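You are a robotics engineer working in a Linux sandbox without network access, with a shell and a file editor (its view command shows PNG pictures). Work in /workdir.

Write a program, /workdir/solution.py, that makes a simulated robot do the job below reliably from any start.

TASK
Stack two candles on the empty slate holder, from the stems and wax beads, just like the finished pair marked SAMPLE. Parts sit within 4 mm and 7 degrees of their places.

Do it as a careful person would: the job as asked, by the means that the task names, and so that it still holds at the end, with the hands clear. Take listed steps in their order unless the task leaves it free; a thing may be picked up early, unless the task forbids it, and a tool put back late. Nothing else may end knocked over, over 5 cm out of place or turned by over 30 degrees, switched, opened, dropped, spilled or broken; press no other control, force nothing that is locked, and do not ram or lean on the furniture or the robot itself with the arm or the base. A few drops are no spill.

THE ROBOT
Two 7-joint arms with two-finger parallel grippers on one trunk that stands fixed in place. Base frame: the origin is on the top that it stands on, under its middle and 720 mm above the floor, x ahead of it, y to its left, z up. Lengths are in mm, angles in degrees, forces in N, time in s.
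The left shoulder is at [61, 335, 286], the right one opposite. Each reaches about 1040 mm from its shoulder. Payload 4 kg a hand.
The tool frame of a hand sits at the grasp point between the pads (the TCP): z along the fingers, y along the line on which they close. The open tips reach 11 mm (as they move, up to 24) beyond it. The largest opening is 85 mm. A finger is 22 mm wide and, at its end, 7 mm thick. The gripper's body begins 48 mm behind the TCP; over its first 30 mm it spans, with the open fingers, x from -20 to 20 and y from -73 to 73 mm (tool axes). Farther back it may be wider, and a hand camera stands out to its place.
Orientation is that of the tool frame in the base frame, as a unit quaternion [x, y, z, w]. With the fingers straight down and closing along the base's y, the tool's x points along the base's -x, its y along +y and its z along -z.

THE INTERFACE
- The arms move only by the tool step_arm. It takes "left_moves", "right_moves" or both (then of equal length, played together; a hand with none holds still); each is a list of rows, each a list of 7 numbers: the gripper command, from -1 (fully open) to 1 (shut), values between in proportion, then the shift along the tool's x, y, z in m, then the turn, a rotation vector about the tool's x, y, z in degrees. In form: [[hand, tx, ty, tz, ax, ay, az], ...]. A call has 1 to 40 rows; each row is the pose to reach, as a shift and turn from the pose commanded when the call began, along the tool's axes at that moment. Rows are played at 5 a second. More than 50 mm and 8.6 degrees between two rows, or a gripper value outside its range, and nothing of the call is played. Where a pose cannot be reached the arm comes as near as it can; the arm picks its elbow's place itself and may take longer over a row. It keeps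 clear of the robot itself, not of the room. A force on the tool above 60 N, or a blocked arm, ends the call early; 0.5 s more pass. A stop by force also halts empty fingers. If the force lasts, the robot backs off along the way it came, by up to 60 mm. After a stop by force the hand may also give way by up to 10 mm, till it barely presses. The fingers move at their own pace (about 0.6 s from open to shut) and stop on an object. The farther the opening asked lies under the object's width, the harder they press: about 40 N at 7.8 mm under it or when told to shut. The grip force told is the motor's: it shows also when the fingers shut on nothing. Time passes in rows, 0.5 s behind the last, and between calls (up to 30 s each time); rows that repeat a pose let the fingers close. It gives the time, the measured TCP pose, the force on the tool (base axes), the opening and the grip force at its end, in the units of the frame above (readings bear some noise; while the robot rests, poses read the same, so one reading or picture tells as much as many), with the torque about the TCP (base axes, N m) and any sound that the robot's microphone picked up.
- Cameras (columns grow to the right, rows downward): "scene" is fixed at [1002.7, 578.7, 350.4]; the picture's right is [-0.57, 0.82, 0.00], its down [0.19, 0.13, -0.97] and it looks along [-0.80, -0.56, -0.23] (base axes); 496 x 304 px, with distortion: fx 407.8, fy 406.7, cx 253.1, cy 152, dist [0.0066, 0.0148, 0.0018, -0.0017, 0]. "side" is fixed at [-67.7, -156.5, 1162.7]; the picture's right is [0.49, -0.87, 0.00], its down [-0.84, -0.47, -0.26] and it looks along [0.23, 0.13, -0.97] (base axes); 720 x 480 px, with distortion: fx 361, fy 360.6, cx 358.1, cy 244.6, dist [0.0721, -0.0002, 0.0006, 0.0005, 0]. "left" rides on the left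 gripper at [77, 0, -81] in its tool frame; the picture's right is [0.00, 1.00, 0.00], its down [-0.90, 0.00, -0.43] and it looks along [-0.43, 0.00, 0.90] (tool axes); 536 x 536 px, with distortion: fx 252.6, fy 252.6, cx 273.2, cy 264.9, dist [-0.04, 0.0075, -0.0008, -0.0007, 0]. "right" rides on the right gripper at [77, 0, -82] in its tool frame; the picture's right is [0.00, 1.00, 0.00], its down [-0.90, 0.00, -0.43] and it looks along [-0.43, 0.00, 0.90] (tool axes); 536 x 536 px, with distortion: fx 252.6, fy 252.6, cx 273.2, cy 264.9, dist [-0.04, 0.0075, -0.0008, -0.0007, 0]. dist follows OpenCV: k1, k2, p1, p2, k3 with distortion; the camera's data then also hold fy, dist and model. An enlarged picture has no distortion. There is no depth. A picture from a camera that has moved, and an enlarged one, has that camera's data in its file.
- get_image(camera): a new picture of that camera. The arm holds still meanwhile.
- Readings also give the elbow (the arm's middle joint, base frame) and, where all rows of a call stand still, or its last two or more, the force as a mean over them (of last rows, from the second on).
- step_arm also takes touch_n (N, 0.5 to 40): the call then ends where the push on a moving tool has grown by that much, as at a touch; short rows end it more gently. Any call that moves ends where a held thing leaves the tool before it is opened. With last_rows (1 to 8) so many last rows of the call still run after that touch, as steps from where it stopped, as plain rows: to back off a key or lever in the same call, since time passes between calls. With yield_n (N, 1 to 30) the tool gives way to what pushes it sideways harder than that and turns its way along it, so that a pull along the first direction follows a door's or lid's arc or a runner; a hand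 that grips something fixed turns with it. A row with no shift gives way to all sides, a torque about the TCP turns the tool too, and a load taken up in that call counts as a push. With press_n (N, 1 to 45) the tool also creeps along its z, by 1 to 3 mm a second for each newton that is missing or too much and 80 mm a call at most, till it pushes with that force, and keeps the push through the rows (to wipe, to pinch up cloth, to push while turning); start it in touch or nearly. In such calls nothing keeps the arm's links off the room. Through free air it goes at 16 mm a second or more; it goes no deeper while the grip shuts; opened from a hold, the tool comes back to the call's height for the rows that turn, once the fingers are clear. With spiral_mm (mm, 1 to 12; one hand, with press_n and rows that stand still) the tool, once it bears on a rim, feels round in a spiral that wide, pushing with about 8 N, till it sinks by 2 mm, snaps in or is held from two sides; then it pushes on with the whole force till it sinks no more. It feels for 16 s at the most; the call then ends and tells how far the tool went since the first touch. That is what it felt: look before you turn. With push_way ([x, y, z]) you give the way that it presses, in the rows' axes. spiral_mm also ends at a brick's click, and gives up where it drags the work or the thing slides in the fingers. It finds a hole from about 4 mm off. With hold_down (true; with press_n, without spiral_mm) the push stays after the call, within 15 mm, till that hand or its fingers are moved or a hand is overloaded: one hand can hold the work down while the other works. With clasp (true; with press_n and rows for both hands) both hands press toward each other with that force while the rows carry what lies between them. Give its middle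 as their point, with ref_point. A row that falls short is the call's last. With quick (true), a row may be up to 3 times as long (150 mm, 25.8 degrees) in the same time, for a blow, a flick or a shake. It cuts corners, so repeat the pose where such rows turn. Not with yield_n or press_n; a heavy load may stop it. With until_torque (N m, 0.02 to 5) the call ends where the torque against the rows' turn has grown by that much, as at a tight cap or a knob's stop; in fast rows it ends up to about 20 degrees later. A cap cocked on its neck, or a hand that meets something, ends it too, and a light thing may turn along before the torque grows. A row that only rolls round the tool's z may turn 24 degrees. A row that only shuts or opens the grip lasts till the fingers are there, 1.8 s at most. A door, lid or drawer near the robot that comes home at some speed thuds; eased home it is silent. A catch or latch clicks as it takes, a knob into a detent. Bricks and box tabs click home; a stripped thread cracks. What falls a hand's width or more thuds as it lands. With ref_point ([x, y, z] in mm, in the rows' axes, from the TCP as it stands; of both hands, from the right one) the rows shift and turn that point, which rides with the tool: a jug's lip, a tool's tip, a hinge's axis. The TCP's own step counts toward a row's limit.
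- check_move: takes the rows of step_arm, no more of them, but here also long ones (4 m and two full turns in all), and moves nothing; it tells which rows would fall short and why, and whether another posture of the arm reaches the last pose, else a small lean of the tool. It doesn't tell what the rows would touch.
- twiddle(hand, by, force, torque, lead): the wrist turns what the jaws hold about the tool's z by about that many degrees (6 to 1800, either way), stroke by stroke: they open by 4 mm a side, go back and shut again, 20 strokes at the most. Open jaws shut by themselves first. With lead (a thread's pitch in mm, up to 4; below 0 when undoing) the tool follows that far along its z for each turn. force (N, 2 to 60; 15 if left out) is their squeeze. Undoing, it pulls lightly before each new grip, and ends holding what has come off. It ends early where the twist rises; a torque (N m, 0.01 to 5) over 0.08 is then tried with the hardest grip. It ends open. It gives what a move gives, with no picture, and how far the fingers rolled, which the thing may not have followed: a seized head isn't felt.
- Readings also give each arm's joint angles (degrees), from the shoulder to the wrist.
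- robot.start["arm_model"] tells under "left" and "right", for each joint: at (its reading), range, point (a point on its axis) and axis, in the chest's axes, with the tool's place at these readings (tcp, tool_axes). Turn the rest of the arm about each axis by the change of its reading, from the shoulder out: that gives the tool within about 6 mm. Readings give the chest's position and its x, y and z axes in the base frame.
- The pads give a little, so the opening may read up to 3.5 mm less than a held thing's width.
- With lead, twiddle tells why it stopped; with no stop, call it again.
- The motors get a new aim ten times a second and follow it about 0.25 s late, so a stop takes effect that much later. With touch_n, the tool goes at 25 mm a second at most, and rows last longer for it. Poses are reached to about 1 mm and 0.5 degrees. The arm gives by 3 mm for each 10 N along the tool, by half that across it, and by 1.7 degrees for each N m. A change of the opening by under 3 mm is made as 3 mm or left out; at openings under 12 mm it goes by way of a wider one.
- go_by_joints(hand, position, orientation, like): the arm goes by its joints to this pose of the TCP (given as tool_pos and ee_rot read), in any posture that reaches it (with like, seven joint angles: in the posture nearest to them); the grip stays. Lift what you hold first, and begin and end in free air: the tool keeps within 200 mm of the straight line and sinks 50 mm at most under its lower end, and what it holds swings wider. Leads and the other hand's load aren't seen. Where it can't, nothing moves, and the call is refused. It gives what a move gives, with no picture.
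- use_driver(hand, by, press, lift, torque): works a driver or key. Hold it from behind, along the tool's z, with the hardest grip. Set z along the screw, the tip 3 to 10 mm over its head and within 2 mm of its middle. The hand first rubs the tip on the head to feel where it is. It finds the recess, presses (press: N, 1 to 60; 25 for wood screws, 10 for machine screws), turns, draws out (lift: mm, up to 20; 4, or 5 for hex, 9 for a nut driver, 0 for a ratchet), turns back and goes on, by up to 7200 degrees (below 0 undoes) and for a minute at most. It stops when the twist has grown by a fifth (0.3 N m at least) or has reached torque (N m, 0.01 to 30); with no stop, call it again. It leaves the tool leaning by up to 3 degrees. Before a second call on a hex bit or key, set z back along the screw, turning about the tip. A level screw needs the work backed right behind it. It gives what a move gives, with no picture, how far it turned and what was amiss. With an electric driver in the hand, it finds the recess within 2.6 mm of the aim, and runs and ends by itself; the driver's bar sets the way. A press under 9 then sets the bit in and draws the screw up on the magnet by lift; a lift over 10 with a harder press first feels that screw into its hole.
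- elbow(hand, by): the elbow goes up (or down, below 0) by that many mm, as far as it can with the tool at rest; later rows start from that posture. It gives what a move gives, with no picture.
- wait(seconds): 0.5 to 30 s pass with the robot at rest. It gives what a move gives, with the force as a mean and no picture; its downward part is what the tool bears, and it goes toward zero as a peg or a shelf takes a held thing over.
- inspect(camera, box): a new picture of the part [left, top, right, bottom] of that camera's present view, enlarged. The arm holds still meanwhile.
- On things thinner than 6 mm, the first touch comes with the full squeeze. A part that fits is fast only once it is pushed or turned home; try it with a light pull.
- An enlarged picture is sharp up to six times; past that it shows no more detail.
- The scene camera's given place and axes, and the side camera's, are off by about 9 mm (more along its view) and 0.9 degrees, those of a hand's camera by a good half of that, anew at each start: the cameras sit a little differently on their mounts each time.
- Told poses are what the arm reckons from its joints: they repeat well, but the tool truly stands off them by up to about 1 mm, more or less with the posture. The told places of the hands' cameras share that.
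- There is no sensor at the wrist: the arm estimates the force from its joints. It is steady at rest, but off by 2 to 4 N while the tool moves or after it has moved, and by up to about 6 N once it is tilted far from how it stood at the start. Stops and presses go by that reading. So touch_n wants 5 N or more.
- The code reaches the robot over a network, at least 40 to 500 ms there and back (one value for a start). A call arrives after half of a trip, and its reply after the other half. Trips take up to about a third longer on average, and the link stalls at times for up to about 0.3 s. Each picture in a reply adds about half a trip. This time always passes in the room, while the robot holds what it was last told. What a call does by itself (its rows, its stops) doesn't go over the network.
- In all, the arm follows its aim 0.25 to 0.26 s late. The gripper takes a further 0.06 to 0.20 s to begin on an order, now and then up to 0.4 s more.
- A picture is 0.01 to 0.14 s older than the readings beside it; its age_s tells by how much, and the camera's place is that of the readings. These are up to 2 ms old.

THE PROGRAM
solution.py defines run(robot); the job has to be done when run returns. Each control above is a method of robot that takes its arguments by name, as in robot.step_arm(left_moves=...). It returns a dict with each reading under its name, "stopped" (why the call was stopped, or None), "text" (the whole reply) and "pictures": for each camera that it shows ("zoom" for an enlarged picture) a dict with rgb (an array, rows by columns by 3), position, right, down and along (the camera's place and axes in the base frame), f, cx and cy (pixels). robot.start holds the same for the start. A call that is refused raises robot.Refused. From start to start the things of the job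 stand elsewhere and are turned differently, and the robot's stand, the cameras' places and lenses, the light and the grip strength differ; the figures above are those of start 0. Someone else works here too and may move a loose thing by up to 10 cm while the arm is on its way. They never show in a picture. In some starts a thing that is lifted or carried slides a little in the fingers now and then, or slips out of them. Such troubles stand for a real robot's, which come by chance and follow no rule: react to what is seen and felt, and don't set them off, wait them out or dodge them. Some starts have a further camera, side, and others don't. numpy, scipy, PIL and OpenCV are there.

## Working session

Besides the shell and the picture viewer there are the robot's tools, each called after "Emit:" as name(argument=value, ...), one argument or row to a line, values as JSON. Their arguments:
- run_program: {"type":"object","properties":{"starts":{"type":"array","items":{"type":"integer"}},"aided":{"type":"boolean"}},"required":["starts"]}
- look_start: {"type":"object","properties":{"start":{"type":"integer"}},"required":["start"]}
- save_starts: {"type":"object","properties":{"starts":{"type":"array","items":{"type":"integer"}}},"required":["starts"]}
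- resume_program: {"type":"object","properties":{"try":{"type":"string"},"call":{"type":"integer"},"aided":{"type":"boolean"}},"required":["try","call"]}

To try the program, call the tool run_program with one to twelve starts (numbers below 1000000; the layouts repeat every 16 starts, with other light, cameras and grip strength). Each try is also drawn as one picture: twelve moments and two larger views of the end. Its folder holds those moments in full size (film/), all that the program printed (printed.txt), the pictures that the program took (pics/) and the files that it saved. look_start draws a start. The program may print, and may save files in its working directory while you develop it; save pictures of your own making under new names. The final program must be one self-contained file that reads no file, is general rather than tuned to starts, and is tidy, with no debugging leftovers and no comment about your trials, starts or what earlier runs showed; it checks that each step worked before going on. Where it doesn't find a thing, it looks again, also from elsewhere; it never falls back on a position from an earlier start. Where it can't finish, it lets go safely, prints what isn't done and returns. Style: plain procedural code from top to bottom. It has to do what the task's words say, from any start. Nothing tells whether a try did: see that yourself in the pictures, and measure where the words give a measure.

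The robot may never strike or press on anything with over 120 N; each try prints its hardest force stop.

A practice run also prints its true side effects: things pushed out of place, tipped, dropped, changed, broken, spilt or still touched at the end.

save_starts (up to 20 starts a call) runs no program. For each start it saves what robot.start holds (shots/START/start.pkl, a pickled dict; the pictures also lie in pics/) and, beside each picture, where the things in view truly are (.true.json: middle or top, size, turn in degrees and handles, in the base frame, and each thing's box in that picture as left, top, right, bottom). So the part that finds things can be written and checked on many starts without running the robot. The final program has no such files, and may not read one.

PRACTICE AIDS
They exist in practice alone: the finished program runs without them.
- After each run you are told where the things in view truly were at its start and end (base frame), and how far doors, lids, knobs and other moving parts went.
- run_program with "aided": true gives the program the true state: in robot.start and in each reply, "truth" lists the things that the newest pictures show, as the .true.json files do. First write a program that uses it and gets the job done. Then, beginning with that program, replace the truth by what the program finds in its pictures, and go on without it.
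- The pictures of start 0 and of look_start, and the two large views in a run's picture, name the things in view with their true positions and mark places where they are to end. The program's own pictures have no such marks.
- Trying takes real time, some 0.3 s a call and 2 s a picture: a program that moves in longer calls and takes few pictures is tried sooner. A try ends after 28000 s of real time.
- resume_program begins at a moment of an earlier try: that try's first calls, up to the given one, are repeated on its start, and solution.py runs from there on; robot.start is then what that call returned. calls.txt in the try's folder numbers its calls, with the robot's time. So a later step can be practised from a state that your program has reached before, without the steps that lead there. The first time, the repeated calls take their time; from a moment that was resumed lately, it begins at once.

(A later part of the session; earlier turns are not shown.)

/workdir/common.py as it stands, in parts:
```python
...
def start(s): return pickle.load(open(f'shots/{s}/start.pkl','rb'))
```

```bash
cd /workdir && ls runs/013_start4; sed -n 40,48p runs/013_start4/calls.txt; grep -m3 "" runs/013_start4/printed.txt | cut -c1-200; grep -n "down" runs/013_start4/printed.txt | head -2
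```

```text
calls.txt
film
film.png
log.pkl
pics
printed.txt
solution.py
40 124.1 s get_image
41 152.5 s step_arm
42 154.6 s go_by_joints
43 154.8 s get_image
44 155.4 s inspect
45 156.7 s step_arm
46 160.1 s step_arm
47 161.7 s step_arm
48 164.5 s step_arm
The sample shows, from the bottom up: [['blue', 'pink', 'yellow', 'green', 'red'], ['purple', 'orange', 'white', 'teal', 'brown']]
[44|13|155] first stem right 20 room 1.00 measured <[-109.5, -232.3, 79.1] t0.5 err[-0.5, 0.7, 0.1] t0 1.00/0.96/0.31/1.00>
[46|13|160]    down [-0.5, 0.4, -0.6] None
3:[46|13|160]    down [-0.5, 0.4, -0.6] None
9:[65|18|200]    down [0.1, 0.9, -0.8] None
```

Emit:
resume_program(
  try="013_start4",
  call=46,
)

```text
start 4: the program ran to its end; ended at 526 s after 337 calls; force stops 0; side effects: none; picture: runs/019_start4/film.png
truly, at the start (base frame, mm): slate holder middle [184.0, -42.0, 17.0], turned 46.0 degrees; wax stem middle [-109.0, -233.0, 79.0], turned 135.0 degrees; wax stem middle [368.0, 248.0, 79.0], turned 133.0 degrees; blue wax bead middle [476.0, 237.0, 8.0], turned 23.0 degrees; pink wax bead middle [-13.0, -229.0, 20.0], turned 178.0 degrees; yellow wax bead middle [33.0, -97.0, 16.0], turned 141.0 degrees; green wax bead middle [278.0, 279.0, 11.0], turned 68.0 degrees; red wax bead middle [-72.0, -318.0, 19.0], turned 118.0 degrees; purple wax bead middle [94.0, -211.0, 14.0], turned 129.0 degrees; orange wax bead middle [210.0, 147.0, 17.0], turned -100.0 degrees; white wax bead middle [319.0, 31.0, 13.0], turned -65.0 degrees; teal wax bead middle [-190.0, -205.0, 14.0], turned -34.0 degrees; brown wax bead middle [406.0, 289.0, 15.0], turned -32.0 degrees; right bead board middle [337.0, 161.0, 15.0], turned 43.0 degrees
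truly, at the end (base frame, mm): slate holder middle [184.0, -42.0, 17.0], turned 46.0 degrees; wax stem middle [-110.0, -233.0, 79.0], turned 133.0 degrees; wax stem middle [368.0, 248.0, 79.0], turned 133.0 degrees; blue wax bead middle [476.0, 237.0, 8.0], turned 23.0 degrees; pink wax bead middle [-13.0, -229.0, 20.0], turned 178.0 degrees; yellow wax bead middle [33.0, -97.0, 16.0], turned 141.0 degrees; green wax bead middle [278.0, 279.0, 11.0], turned 68.0 degrees; red wax bead middle [-72.0, -318.0, 19.0], turned 118.0 degrees; purple wax bead middle [94.0, -212.0, 14.0], turned 129.0 degrees; orange wax bead middle [210.0, 147.0, 17.0], turned -100.0 degrees; white wax bead middle [319.0, 31.0, 13.0], turned -65.0 degrees; teal wax bead middle [-190.0, -205.0, 14.0], turned -34.0 degrees; brown wax bead middle [406.0, 289.0, 15.0], turned -32.0 degrees; left bead board middle [-21.0, -205.0, 15.0], turned 45.0 degrees; sticky-footed wick middle [-284.0, -354.0, 37.0], turned 135.0 degrees; sticky-footed wick middle [-316.0, -387.0, 37.0], turned 135.0 degrees
A 1.6000000000000227 30.4
B 1.6999999999999886 29.7
C 1.0 13.6
D 1.5 29.7
E 1.0 14.3
F 1.0 12.9
G 1.4000000000000057 20.3
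H 1.1999999999999886 13.6
A (30, [8.8, 8.8, 8.8]) 10.1/3 10.1/3 10.1/3 10.1/3 10.1/2 10.1/2 10.1/2 10.1/3 10.1/2 10.1/3 10.1/3 10.1/2 10.1/2 10.1/3
B (30, [8.8]) 10.1/1 10.1/2 10.1/2 10.1/2 10.1/2 10.1/1 10.1/1 10.1/1 10.1/2 10.1/2 10.1/2 10.1/1 10.1/1 10.1/1
C (14, [8.8]) 10.1/1 10.1/1 10.1/1 10.1/1 10.1/1 10.1/1 10.1/2 10.1/1 10.1/1 10.1/1 10.1/1 10.1/1 10.1/1 10.1/2
D (30, [8.0]) 10.1/5 10.1/6 10.1/5 9.4/5 9.4/5 9.4/5 10.1/5 10.1/5 9.4/5 9.4/6 9.4/5 9.4/5 10.1/5 9.4/5
E (14, [8.0]) 9.4/16 9.4/16 9.4/16 9.4/16 9.4/17 9.4/16 9.4/16 9.4/16 9.4/16 9.4/16 9.4/16 9.4/16 9.4/16 9.4/17
F (12.5, [8.0]) 10.1/5 10.1/5 10.1/5 9.4/6 9.4/5 9.4/6 10.1/5 10.1/6 9.4/5 9.4/5 9.4/6 9.4/5 9.4/5 9.4/5
G (20, [8.0]) 9.4/16 9.4/16 9.4/16 9.4/16 9.4/16 9.4/16 9.4/17 9.4/16 9.4/16 9.4/16 9.4/16 9.4/17 9.4/17 9.4/16
H (14, [7.3]) 10.1/6 10.1/5 9.4/5 9.4/5 9.4/5 9.4/5 9.4/6 9.4/5 9.4/6 9.4/5 9.4/5 9.4/5 9.4/5 9.4/5
```

```bash
cd /workdir && sed -n 47,54p runs/018_start2/calls.txt; cat > solution.py <<'E'
import numpy as np
def run(robot):
    def go(ws):
        return robot.step_arm(left_moves=[[1-w/42.5,0,0,0,0,0,0] for w in ws])
    t=robot.start['time_s']; print(robot.start['left_opening'])
    for n in range(5):
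        r=go([8.8]*3); r2=robot.wait(seconds=1)
        print('%.1f s %.1f/%.0f then %.1f/%.0f'%(r['time_s']-t,r['left_opening'],r['left_grip_force'],r2['left_opening'],r2['left_grip_force']))
        t=go([30]*3)['time_s']
E
```

```text
47 183.7 s get_image
48 184.9 s inspect
49 186.6 s step_arm
50 190.2 s step_arm
51 192.5 s step_arm
52 193.3 s step_arm
53 194.9 s step_arm
54 198.3 s go_by_joints
```

Emit:
resume_program(
  try="018_start2",
  call=50,
)

```text
start 2: the program ran to its end; ended at 217 s after 15 calls; force stops 0; side effects: stack stem broken; picture: runs/020_start2/film.png
truly, at the start (base frame, mm): slate holder middle [131.0, -136.0, 17.0], turned 18.0 degrees; wax stem middle [-180.0, -304.0, 79.0], turned 135.0 degrees; wax stem middle [304.0, 180.0, 79.0], turned 135.0 degrees; blue wax bead middle [399.0, 216.0, 8.0], turned 28.0 degrees; pink wax bead middle [-177.0, -421.0, 14.0], turned -31.0 degrees; yellow wax bead middle [-67.0, -161.0, 16.0], turned -172.0 degrees; green wax bead middle [194.0, 117.0, 17.0], turned -50.0 degrees; red wax bead middle [-55.0, -367.0, 16.0], turned -71.0 degrees; purple wax bead middle [-12.0, -264.0, 16.0], turned -50.0 degrees; orange wax bead middle [217.0, 182.0, 11.0], turned 100.0 degrees; white wax bead middle [241.0, 26.0, 14.0], turned 132.0 degrees; teal wax bead middle [-248.0, -225.0, 14.0], turned -162.0 degrees; brown wax bead middle [339.0, 29.0, 17.0], turned -171.0 degrees; right bead board middle [276.0, 92.0, 15.0], turned 45.0 degrees
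truly, at the end (base frame, mm): slate holder middle [131.0, -136.0, 17.0], turned 18.0 degrees; wax stem middle [-180.0, -304.0, 79.0], turned 135.0 degrees; wax stem middle [304.0, 179.0, 79.0], turned 135.0 degrees; blue wax bead middle [399.0, 216.0, 8.0], turned 28.0 degrees; pink wax bead middle [-177.0, -421.0, 14.0], turned -31.0 degrees; yellow wax bead middle [-67.0, -161.0, 16.0], turned -172.0 degrees; green wax bead middle [194.0, 117.0, 17.0], turned -50.0 degrees; red wax bead middle [-55.0, -367.0, 16.0], turned -71.0 degrees; purple wax bead middle [-12.0, -264.0, 16.0], turned -50.0 degrees; orange wax bead middle [217.0, 182.0, 11.0], turned 100.0 degrees; white wax bead middle [241.0, 26.0, 14.0], turned 132.0 degrees; teal wax bead middle [-248.0, -225.0, 14.0], turned -162.0 degrees; brown wax bead middle [339.0, 29.0, 17.0], turned -171.0 degrees; right bead board middle [276.0, 92.0, 15.0], turned 45.0 degrees; stacking candle sample middle [-103.0, 147.0, 81.0], turned 16.0 degrees
29.5
2.3 s 8.8/44 then 8.8/2
1.8 s 9.2/0 then 9.2/0
1.7 s 8.8/1 then 8.8/1
1.6 s 9.2/0 then 9.2/0
1.6 s 8.8/0 then 8.8/0
```

```bash
cd /workdir && cat > solution.py <<'E'
import numpy as np
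def run(robot):
    def go(ws):
        return robot.step_arm(right_moves=[[1-w/42.5,0,0,0,0,0,0] for w in ws])
    A=(9.2,8.9,8.6,8.3,8.0,7.6,7.2,6.6)
    print(A)
    for w0 in (13,13.7,14.4,15.1,16,17,18,19,20,22,24,26,28,28.7,29.4,30.1,30.8):
        out=[]
        for a in A:
            go([45]); r0=go([w0]); r=go([a])
            out.append('%2.0f(%.1f)'%(r['right_grip_force'],r['time_s']-r0['time_s']))
        print(w0,r0['right_opening'],*out)
    go([30])
E
```

```text
(no output)
```

Emit:
resume_program(
  try="013_start4",
  call=46,
)

```text
start 4: the program ran to its end; ended at 628 s after 409 calls; force stops 0; side effects: none; picture: runs/021_start4/film.png
truly, at the start (base frame, mm): slate holder middle [184.0, -42.0, 17.0], turned 46.0 degrees; wax stem middle [-109.0, -233.0, 79.0], turned 135.0 degrees; wax stem middle [368.0, 248.0, 79.0], turned 133.0 degrees; blue wax bead middle [476.0, 237.0, 8.0], turned 23.0 degrees; pink wax bead middle [-13.0, -229.0, 20.0], turned 178.0 degrees; yellow wax bead middle [33.0, -97.0, 16.0], turned 141.0 degrees; green wax bead middle [278.0, 279.0, 11.0], turned 68.0 degrees; red wax bead middle [-72.0, -318.0, 19.0], turned 118.0 degrees; purple wax bead middle [94.0, -211.0, 14.0], turned 129.0 degrees; orange wax bead middle [210.0, 147.0, 17.0], turned -100.0 degrees; white wax bead middle [319.0, 31.0, 13.0], turned -65.0 degrees; teal wax bead middle [-190.0, -205.0, 14.0], turned -34.0 degrees; brown wax bead middle [406.0, 289.0, 15.0], turned -32.0 degrees; right bead board middle [337.0, 161.0, 15.0], turned 43.0 degrees
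truly, at the end (base frame, mm): slate holder middle [184.0, -42.0, 17.0], turned 46.0 degrees; wax stem middle [-109.0, -233.0, 79.0], turned 132.0 degrees; wax stem middle [368.0, 248.0, 79.0], turned 133.0 degrees; blue wax bead middle [476.0, 237.0, 8.0], turned 23.0 degrees; pink wax bead middle [-13.0, -229.0, 20.0], turned 179.0 degrees; yellow wax bead middle [33.0, -97.0, 16.0], turned 141.0 degrees; green wax bead middle [278.0, 279.0, 11.0], turned 68.0 degrees; red wax bead middle [-72.0, -318.0, 19.0], turned 118.0 degrees; purple wax bead middle [95.0, -212.0, 14.0], turned 129.0 degrees; orange wax bead middle [210.0, 147.0, 17.0], turned -100.0 degrees; white wax bead middle [319.0, 31.0, 13.0], turned -65.0 degrees; teal wax bead middle [-190.0, -205.0, 14.0], turned -34.0 degrees; brown wax bead middle [406.0, 289.0, 15.0], turned -32.0 degrees; left bead board middle [-21.0, -205.0, 15.0], turned 45.0 degrees; sticky-footed wick middle [-284.0, -354.0, 37.0], turned 135.0 degrees; sticky-footed wick middle [-316.0, -387.0, 37.0], turned 135.0 degrees
(9.2, 8.9, 8.6, 8.3, 8.0, 7.6, 7.2, 6.6)
13 13.3  3(1.1)  2(0.8)  5(1.0) 15(1.2)  5(1.2)  7(1.0)  8(1.0)  8(1.0)
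13.7 13.3  4(1.2)  1(1.1) 14(1.2)  5(1.0) 16(1.4)  5(1.0)  7(1.1)  8(1.0)
14.4 14.0  3(1.0)  1(1.0) 15(1.2)  5(1.0) 16(1.0)  5(1.0)  6(1.0)  7(1.0)
15.1 15.0  3(1.1)  2(1.0) 15(1.0)  5(1.0) 16(1.0)  5(1.0)  7(1.0)  8(1.0)
16 16.1  4(1.4)  2(1.0) 15(1.0)  5(1.0) 15(1.2)  5(1.0)  7(1.2)  8(1.0)
17 17.1  4(1.0)  1(1.0) 15(1.6)  5(1.0) 16(1.2)  5(1.2)  7(1.0)  8(1.0)
18 17.8  3(1.0)  1(1.0) 15(1.3)  5(1.1) 16(1.2)  5(1.0)  7(1.0)  8(1.1)
19 19.2  3(1.0)  2(1.0) 15(1.1)  5(1.0) 16(1.2)  5(1.0)  7(1.1)  8(1.0)
20 19.9  4(1.0)  2(1.2) 15(1.4)  5(1.0) 16(1.4)  5(1.0)  7(1.0)  7(1.0)
22 22.0  4(1.0)  2(1.1) 15(1.2)  5(1.0) 16(1.0)  5(1.0)  7(1.0)  8(1.2)
24 24.1  3(1.0)  2(1.0) 16(1.4)  5(1.2) 16(1.4)  5(1.0)  7(1.0)  8(1.0)
26 25.9  3(1.2)  2(1.2) 15(1.5)  6(1.3) 16(1.0)  5(1.0)  7(1.0)  8(1.2)
28 28.0  3(1.3)  2(1.2) 16(1.0)  4(1.2) 16(1.4)  5(1.2)  8(1.1)  8(1.2)
28.7 29.0  4(1.2)  2(1.0) 16(1.7)  5(1.0) 16(1.0)  6(1.2)  7(1.0)  7(1.2)
29.4 29.0  4(1.3)  1(1.2) 15(1.2)  5(1.2) 16(1.2)  5(1.2)  7(1.0)  8(1.2)
30.1 30.1  3(1.2)  2(1.2) 15(1.2)  6(1.0) 15(1.2)  5(1.0)  7(1.0)  8(1.1)
30.8 31.1  3(1.0)  2(1.0) 15(1.1)  5(1.0) 17(1.2)  5(1.2)  7(1.1)  8(1.2)
```

```bash
cd /workdir && cat > solution.py <<'E'
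import numpy as np
def run(robot):
    def go(ws):
        return robot.step_arm(left_moves=[[1-w/42.5,0,0,0,0,0,0] for w in ws])
    t=robot.start['time_s']
    for a in (7.5,7.5,7.5,7.5,7.0,7.0,7.0,7.8,7.8,7.8,8.3,8.3,8.3,8.8,8.8,8.8,8.8):
        r=go([a]*3)
        print(a,'%.1f s %.1f/%.0f'%(r['time_s']-t,r['left_opening'],r['left_grip_force']),end=' | ')
        t=go([30]*3)['time_s']
E
```

```text
(no output)
```

Emit:
resume_program(
  try="018_start2",
  call=50,
)

```text
start 2: the program ran to its end; ended at 248 s after 34 calls; force stops 0; side effects: none; picture: runs/022_start2/film.png
truly, at the start (base frame, mm): slate holder middle [131.0, -136.0, 17.0], turned 18.0 degrees; wax stem middle [-180.0, -304.0, 79.0], turned 135.0 degrees; wax stem middle [304.0, 180.0, 79.0], turned 135.0 degrees; blue wax bead middle [399.0, 216.0, 8.0], turned 28.0 degrees; pink wax bead middle [-177.0, -421.0, 14.0], turned -31.0 degrees; yellow wax bead middle [-67.0, -161.0, 16.0], turned -172.0 degrees; green wax bead middle [194.0, 117.0, 17.0], turned -50.0 degrees; red wax bead middle [-55.0, -367.0, 16.0], turned -71.0 degrees; purple wax bead middle [-12.0, -264.0, 16.0], turned -50.0 degrees; orange wax bead middle [217.0, 182.0, 11.0], turned 100.0 degrees; white wax bead middle [241.0, 26.0, 14.0], turned 132.0 degrees; teal wax bead middle [-248.0, -225.0, 14.0], turned -162.0 degrees; brown wax bead middle [339.0, 29.0, 17.0], turned -171.0 degrees; right bead board middle [276.0, 92.0, 15.0], turned 45.0 degrees
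truly, at the end (base frame, mm): slate holder middle [131.0, -136.0, 17.0], turned 18.0 degrees; wax stem middle [-180.0, -304.0, 79.0], turned 135.0 degrees; wax stem middle [304.0, 178.0, 79.0], turned 134.0 degrees; blue wax bead middle [399.0, 216.0, 8.0], turned 28.0 degrees; pink wax bead middle [-177.0, -421.0, 14.0], turned -31.0 degrees; yellow wax bead middle [-67.0, -161.0, 16.0], turned -172.0 degrees; green wax bead middle [194.0, 117.0, 17.0], turned -50.0 degrees; red wax bead middle [-55.0, -367.0, 16.0], turned -71.0 degrees; purple wax bead middle [-12.0, -264.0, 16.0], turned -50.0 degrees; orange wax bead middle [217.0, 182.0, 11.0], turned 100.0 degrees; white wax bead middle [241.0, 26.0, 14.0], turned 132.0 degrees; teal wax bead middle [-248.0, -225.0, 14.0], turned -162.0 degrees; brown wax bead middle [339.0, 29.0, 17.0], turned -171.0 degrees; right bead board middle [276.0, 92.0, 15.0], turned 45.0 degrees; stacking candle sample middle [-103.0, 147.0, 81.0], turned 16.0 degrees
7.5 1.8 s 9.9/7 | 7.5 2.0 s 9.2/24 | 7.5 1.8 s 9.2/25 | 7.5 1.8 s 9.2/5 | 7.0 1.5 s 9.2/6 | 7.0 1.7 s 9.2/6 | 7.0 1.6 s 9.2/7 | 7.8 1.6 s 9.2/6 | 7.8 1.8 s 9.2/6 | 7.8 1.8 s 9.2/6 | 8.3 1.8 s 9.2/1 | 8.3 1.6 s 9.2/2 | 8.3 1.6 s 9.2/4 | 8.8 1.5 s 9.2/0 | 8.8 1.8 s 9.2/1 | 8.8 1.6 s 9.2/4 | 8.8 1.7 s 9.7/0 |
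```

```bash
cd /workdir && cat > solution.py <<'E'
import numpy as np
def run(robot):
    def go(ws):
        return robot.step_arm(left_moves=[[1-w/42.5,0,0,0,0,0,0] for w in ws])
    w=9.9
    for n,grid in enumerate([(2.4,2.6,2.2,2.8,2.0,3.0)*3,(1.8,1.6,1.5,1.4)*3,(1.3,1.2,1.1,1.0,0.9,0.8)*4]):
        for u in grid:
            go([85]); r0=go([30]*3); r=go([w-u]*3)
            print('%.1f:%.1f/%.0f(%.1f)'%(u,r['left_opening'],r['left_grip_force'],r['time_s']-r0['time_s']),end=' ')
            w=r['left_opening']
        print()
    go([30])
E
```

```text
(no output)
```

Emit:
resume_program(
  try="018_start2",
  call=50,
)

```text
start 2: the program ran to its end; ended at 480 s after 163 calls; force stops 0; side effects: stack stem broken; picture: runs/023_start2/film.png
truly, at the start (base frame, mm): slate holder middle [131.0, -136.0, 17.0], turned 18.0 degrees; wax stem middle [-180.0, -304.0, 79.0], turned 135.0 degrees; wax stem middle [304.0, 180.0, 79.0], turned 135.0 degrees; blue wax bead middle [399.0, 216.0, 8.0], turned 28.0 degrees; pink wax bead middle [-177.0, -421.0, 14.0], turned -31.0 degrees; yellow wax bead middle [-67.0, -161.0, 16.0], turned -172.0 degrees; green wax bead middle [194.0, 117.0, 17.0], turned -50.0 degrees; red wax bead middle [-55.0, -367.0, 16.0], turned -71.0 degrees; purple wax bead middle [-12.0, -264.0, 16.0], turned -50.0 degrees; orange wax bead middle [217.0, 182.0, 11.0], turned 100.0 degrees; white wax bead middle [241.0, 26.0, 14.0], turned 132.0 degrees; teal wax bead middle [-248.0, -225.0, 14.0], turned -162.0 degrees; brown wax bead middle [339.0, 29.0, 17.0], turned -171.0 degrees; right bead board middle [276.0, 92.0, 15.0], turned 45.0 degrees
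truly, at the end (base frame, mm): slate holder middle [131.0, -136.0, 17.0], turned 18.0 degrees; wax stem middle [-180.0, -304.0, 79.0], turned 135.0 degrees; wax stem middle [304.0, 179.0, 79.0], turned 132.0 degrees; blue wax bead middle [399.0, 216.0, 8.0], turned 28.0 degrees; pink wax bead middle [-177.0, -421.0, 14.0], turned -31.0 degrees; yellow wax bead middle [-67.0, -161.0, 16.0], turned -172.0 degrees; green wax bead middle [194.0, 117.0, 17.0], turned -50.0 degrees; red wax bead middle [-55.0, -367.0, 16.0], turned -71.0 degrees; purple wax bead middle [-12.0, -264.0, 16.0], turned -50.0 degrees; orange wax bead middle [217.0, 182.0, 11.0], turned 100.0 degrees; white wax bead middle [241.0, 26.0, 14.0], turned 132.0 degrees; teal wax bead middle [-248.0, -225.0, 14.0], turned -162.0 degrees; brown wax bead middle [339.0, 29.0, 17.0], turned -171.0 degrees; right bead board middle [276.0, 92.0, 15.0], turned 45.0 degrees; stacking candle sample middle [-103.0, 147.0, 81.0], turned 16.0 degrees
2.4:9.9/7(1.6) 2.6:9.9/11(1.8) 2.2:9.9/7(1.8) 2.8:9.9/10(1.6) 2.0:9.2/24(1.6) 3.0:9.2/11(1.8) 2.4:9.2/10(1.8) 2.6:9.2/8(1.8) 2.2:8.8/26(1.7) 2.8:8.8/10(1.5) 2.0:8.8/7(1.6) 3.0:8.4/29(1.8) 2.4:8.4/10(1.8) 2.6:8.4/12(1.8) 2.2:8.4/30(2.0) 2.8:8.4/8(1.8) 2.0:8.4/8(1.8) 3.0:8.0/32(1.8) 
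1.8:8.4/8(1.7) 1.6:8.4/8(1.8) 1.5:8.0/30(2.0) 1.4:8.4/8(1.8) 1.8:8.0/31(1.6) 1.6:8.0/31(2.0) 1.5:8.0/31(1.6) 1.4:8.4/5(1.6) 1.8:8.4/6(1.6) 1.6:8.0/30(1.6) 1.5:8.4/6(1.6) 1.4:8.4/3(1.8) 
1.3:8.4/2(1.8) 1.2:8.4/2(1.8) 1.1:8.4/4(1.8) 1.0:8.4/3(1.8) 0.9:8.4/2(1.6) 0.8:8.4/2(1.6) 1.3:8.4/2(1.6) 1.2:8.4/1(1.8) 1.1:8.4/3(1.6) 1.0:8.4/2(1.8) 0.9:8.4/1(1.6) 0.8:8.4/3(1.8) 1.3:8.4/5(1.8) 1.2:8.4/0(1.6) 1.1:8.4/1(1.7) 1.0:8.4/2(1.6) 0.9:8.4/4(1.8) 0.8:8.4/2(1.8) 1.3:8.4/4(1.6) 1.2:8.4/1(1.6) 1.1:8.4/2(1.6) 1.0:8.4/3(1.8) 0.9:8.4/2(1.6) 0.8:8.4/1(1.6)
```

```bash
cd /workdir && cat > solution.py <<'E'
import numpy as np
def run(robot):
    def go(ws):
        return robot.step_arm(left_moves=[[1-w/42.5,0,0,0,0,0,0] for w in ws])
    for a in (9.2,9.0,8.9,8.8,8.7,8.6,8.5,8.4,8.3):
        print(a,end=': ')
        for n in range(9):
            go([85]); r0=go([30]*3); r=go([a]*3)
            print('%.1f/%.0f(%.1f)'%(r['left_opening'],r['left_grip_force'],r['time_s']-r0['time_s']),end=' ')
        print()
    go([30])
E
```

```text
(no output)
```

Emit:
resume_program(
  try="018_start2",
  call=50,
)

```text
start 2: the program ran to its end; ended at 622 s after 244 calls; force stops 0; side effects: stack stem broken; picture: runs/024_start2/film.png
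truly, at the start (base frame, mm): slate holder middle [131.0, -136.0, 17.0], turned 18.0 degrees; wax stem middle [-180.0, -304.0, 79.0], turned 135.0 degrees; wax stem middle [304.0, 180.0, 79.0], turned 135.0 degrees; blue wax bead middle [399.0, 216.0, 8.0], turned 28.0 degrees; pink wax bead middle [-177.0, -421.0, 14.0], turned -31.0 degrees; yellow wax bead middle [-67.0, -161.0, 16.0], turned -172.0 degrees; green wax bead middle [194.0, 117.0, 17.0], turned -50.0 degrees; red wax bead middle [-55.0, -367.0, 16.0], turned -71.0 degrees; purple wax bead middle [-12.0, -264.0, 16.0], turned -50.0 degrees; orange wax bead middle [217.0, 182.0, 11.0], turned 100.0 degrees; white wax bead middle [241.0, 26.0, 14.0], turned 132.0 degrees; teal wax bead middle [-248.0, -225.0, 14.0], turned -162.0 degrees; brown wax bead middle [339.0, 29.0, 17.0], turned -171.0 degrees; right bead board middle [276.0, 92.0, 15.0], turned 45.0 degrees
truly, at the end (base frame, mm): slate holder middle [131.0, -136.0, 17.0], turned 18.0 degrees; wax stem middle [-180.0, -304.0, 79.0], turned 135.0 degrees; wax stem middle [305.0, 176.0, 79.0], turned 128.0 degrees; blue wax bead middle [399.0, 216.0, 8.0], turned 28.0 degrees; pink wax bead middle [-177.0, -421.0, 14.0], turned -31.0 degrees; yellow wax bead middle [-67.0, -161.0, 16.0], turned -172.0 degrees; green wax bead middle [194.0, 117.0, 17.0], turned -50.0 degrees; red wax bead middle [-55.0, -367.0, 16.0], turned -71.0 degrees; purple wax bead middle [-12.0, -264.0, 16.0], turned -50.0 degrees; orange wax bead middle [217.0, 182.0, 11.0], turned 100.0 degrees; white wax bead middle [241.0, 26.0, 14.0], turned 132.0 degrees; teal wax bead middle [-248.0, -225.0, 14.0], turned -162.0 degrees; brown wax bead middle [339.0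, 29.0, 17.0], turned -171.0 degrees; right bead board middle [276.0, 92.0, 15.0], turned 45.0 degrees; stacking candle sample middle [-103.0, 147.0, 81.0], turned 16.0 degrees
9.2: 9.9/1(1.6) 9.9/2(1.6) 9.9/0(1.8) 9.9/5(1.6) 9.9/1(1.6) 9.9/1(1.8) 9.9/0(1.7) 9.9/0(1.5) 9.9/3(1.6) 
9.0: 9.9/3(2.0) 9.9/1(1.6) 9.9/3(1.7) 9.9/2(1.8) 9.9/0(1.8) 9.9/5(1.8) 9.9/4(1.8) 9.9/1(1.6) 9.9/3(1.6) 
8.9: 9.9/1(1.8) 9.9/0(1.5) 9.9/4(1.6) 9.9/0(1.6) 9.9/3(1.9) 9.9/4(1.6) 9.9/2(1.8) 9.9/3(1.8) 9.9/0(1.6) 
8.8: 9.9/3(1.8) 9.9/1(1.6) 9.9/3(1.9) 9.9/3(1.7) 9.9/1(1.8) 9.9/1(1.6) 9.9/1(1.8) 9.9/3(1.8) 8.8/1(1.8) 
8.7: 9.7/0(1.6) 8.8/4(1.5) 9.2/1(1.8) 8.8/4(1.8) 8.8/3(1.5) 9.7/0(1.6) 9.7/0(1.7) 8.8/3(1.8) 8.8/4(2.0) 
8.6: 8.8/4(1.6) 9.2/0(1.5) 8.8/2(1.8) 8.8/3(1.8) 9.2/0(1.8) 8.8/0(1.8) 8.8/0(1.8) 8.8/4(1.8) 9.2/0(1.8) 
8.5: 8.8/4(1.6) 8.8/1(1.6) 8.8/0(1.8) 8.8/1(1.7) 8.8/4(1.6) 8.8/0(1.9) 8.8/1(1.8) 9.7/0(1.9) 8.8/4(1.8) 
8.4: 8.8/4(1.8) 8.8/1(1.6) 8.8/1(1.6) 8.8/2(1.5) 9.2/0(1.8) 8.8/0(1.7) 8.8/1(1.8) 8.8/0(1.8) 8.8/4(1.8) 
8.3: 8.8/2(1.6) 8.8/3(1.6) 8.8/0(1.6) 9.2/0(1.8) 8.8/3(1.8) 8.8/0(1.8) 8.8/0(1.8) 9.2/0(1.8) 8.8/3(1.6)
```

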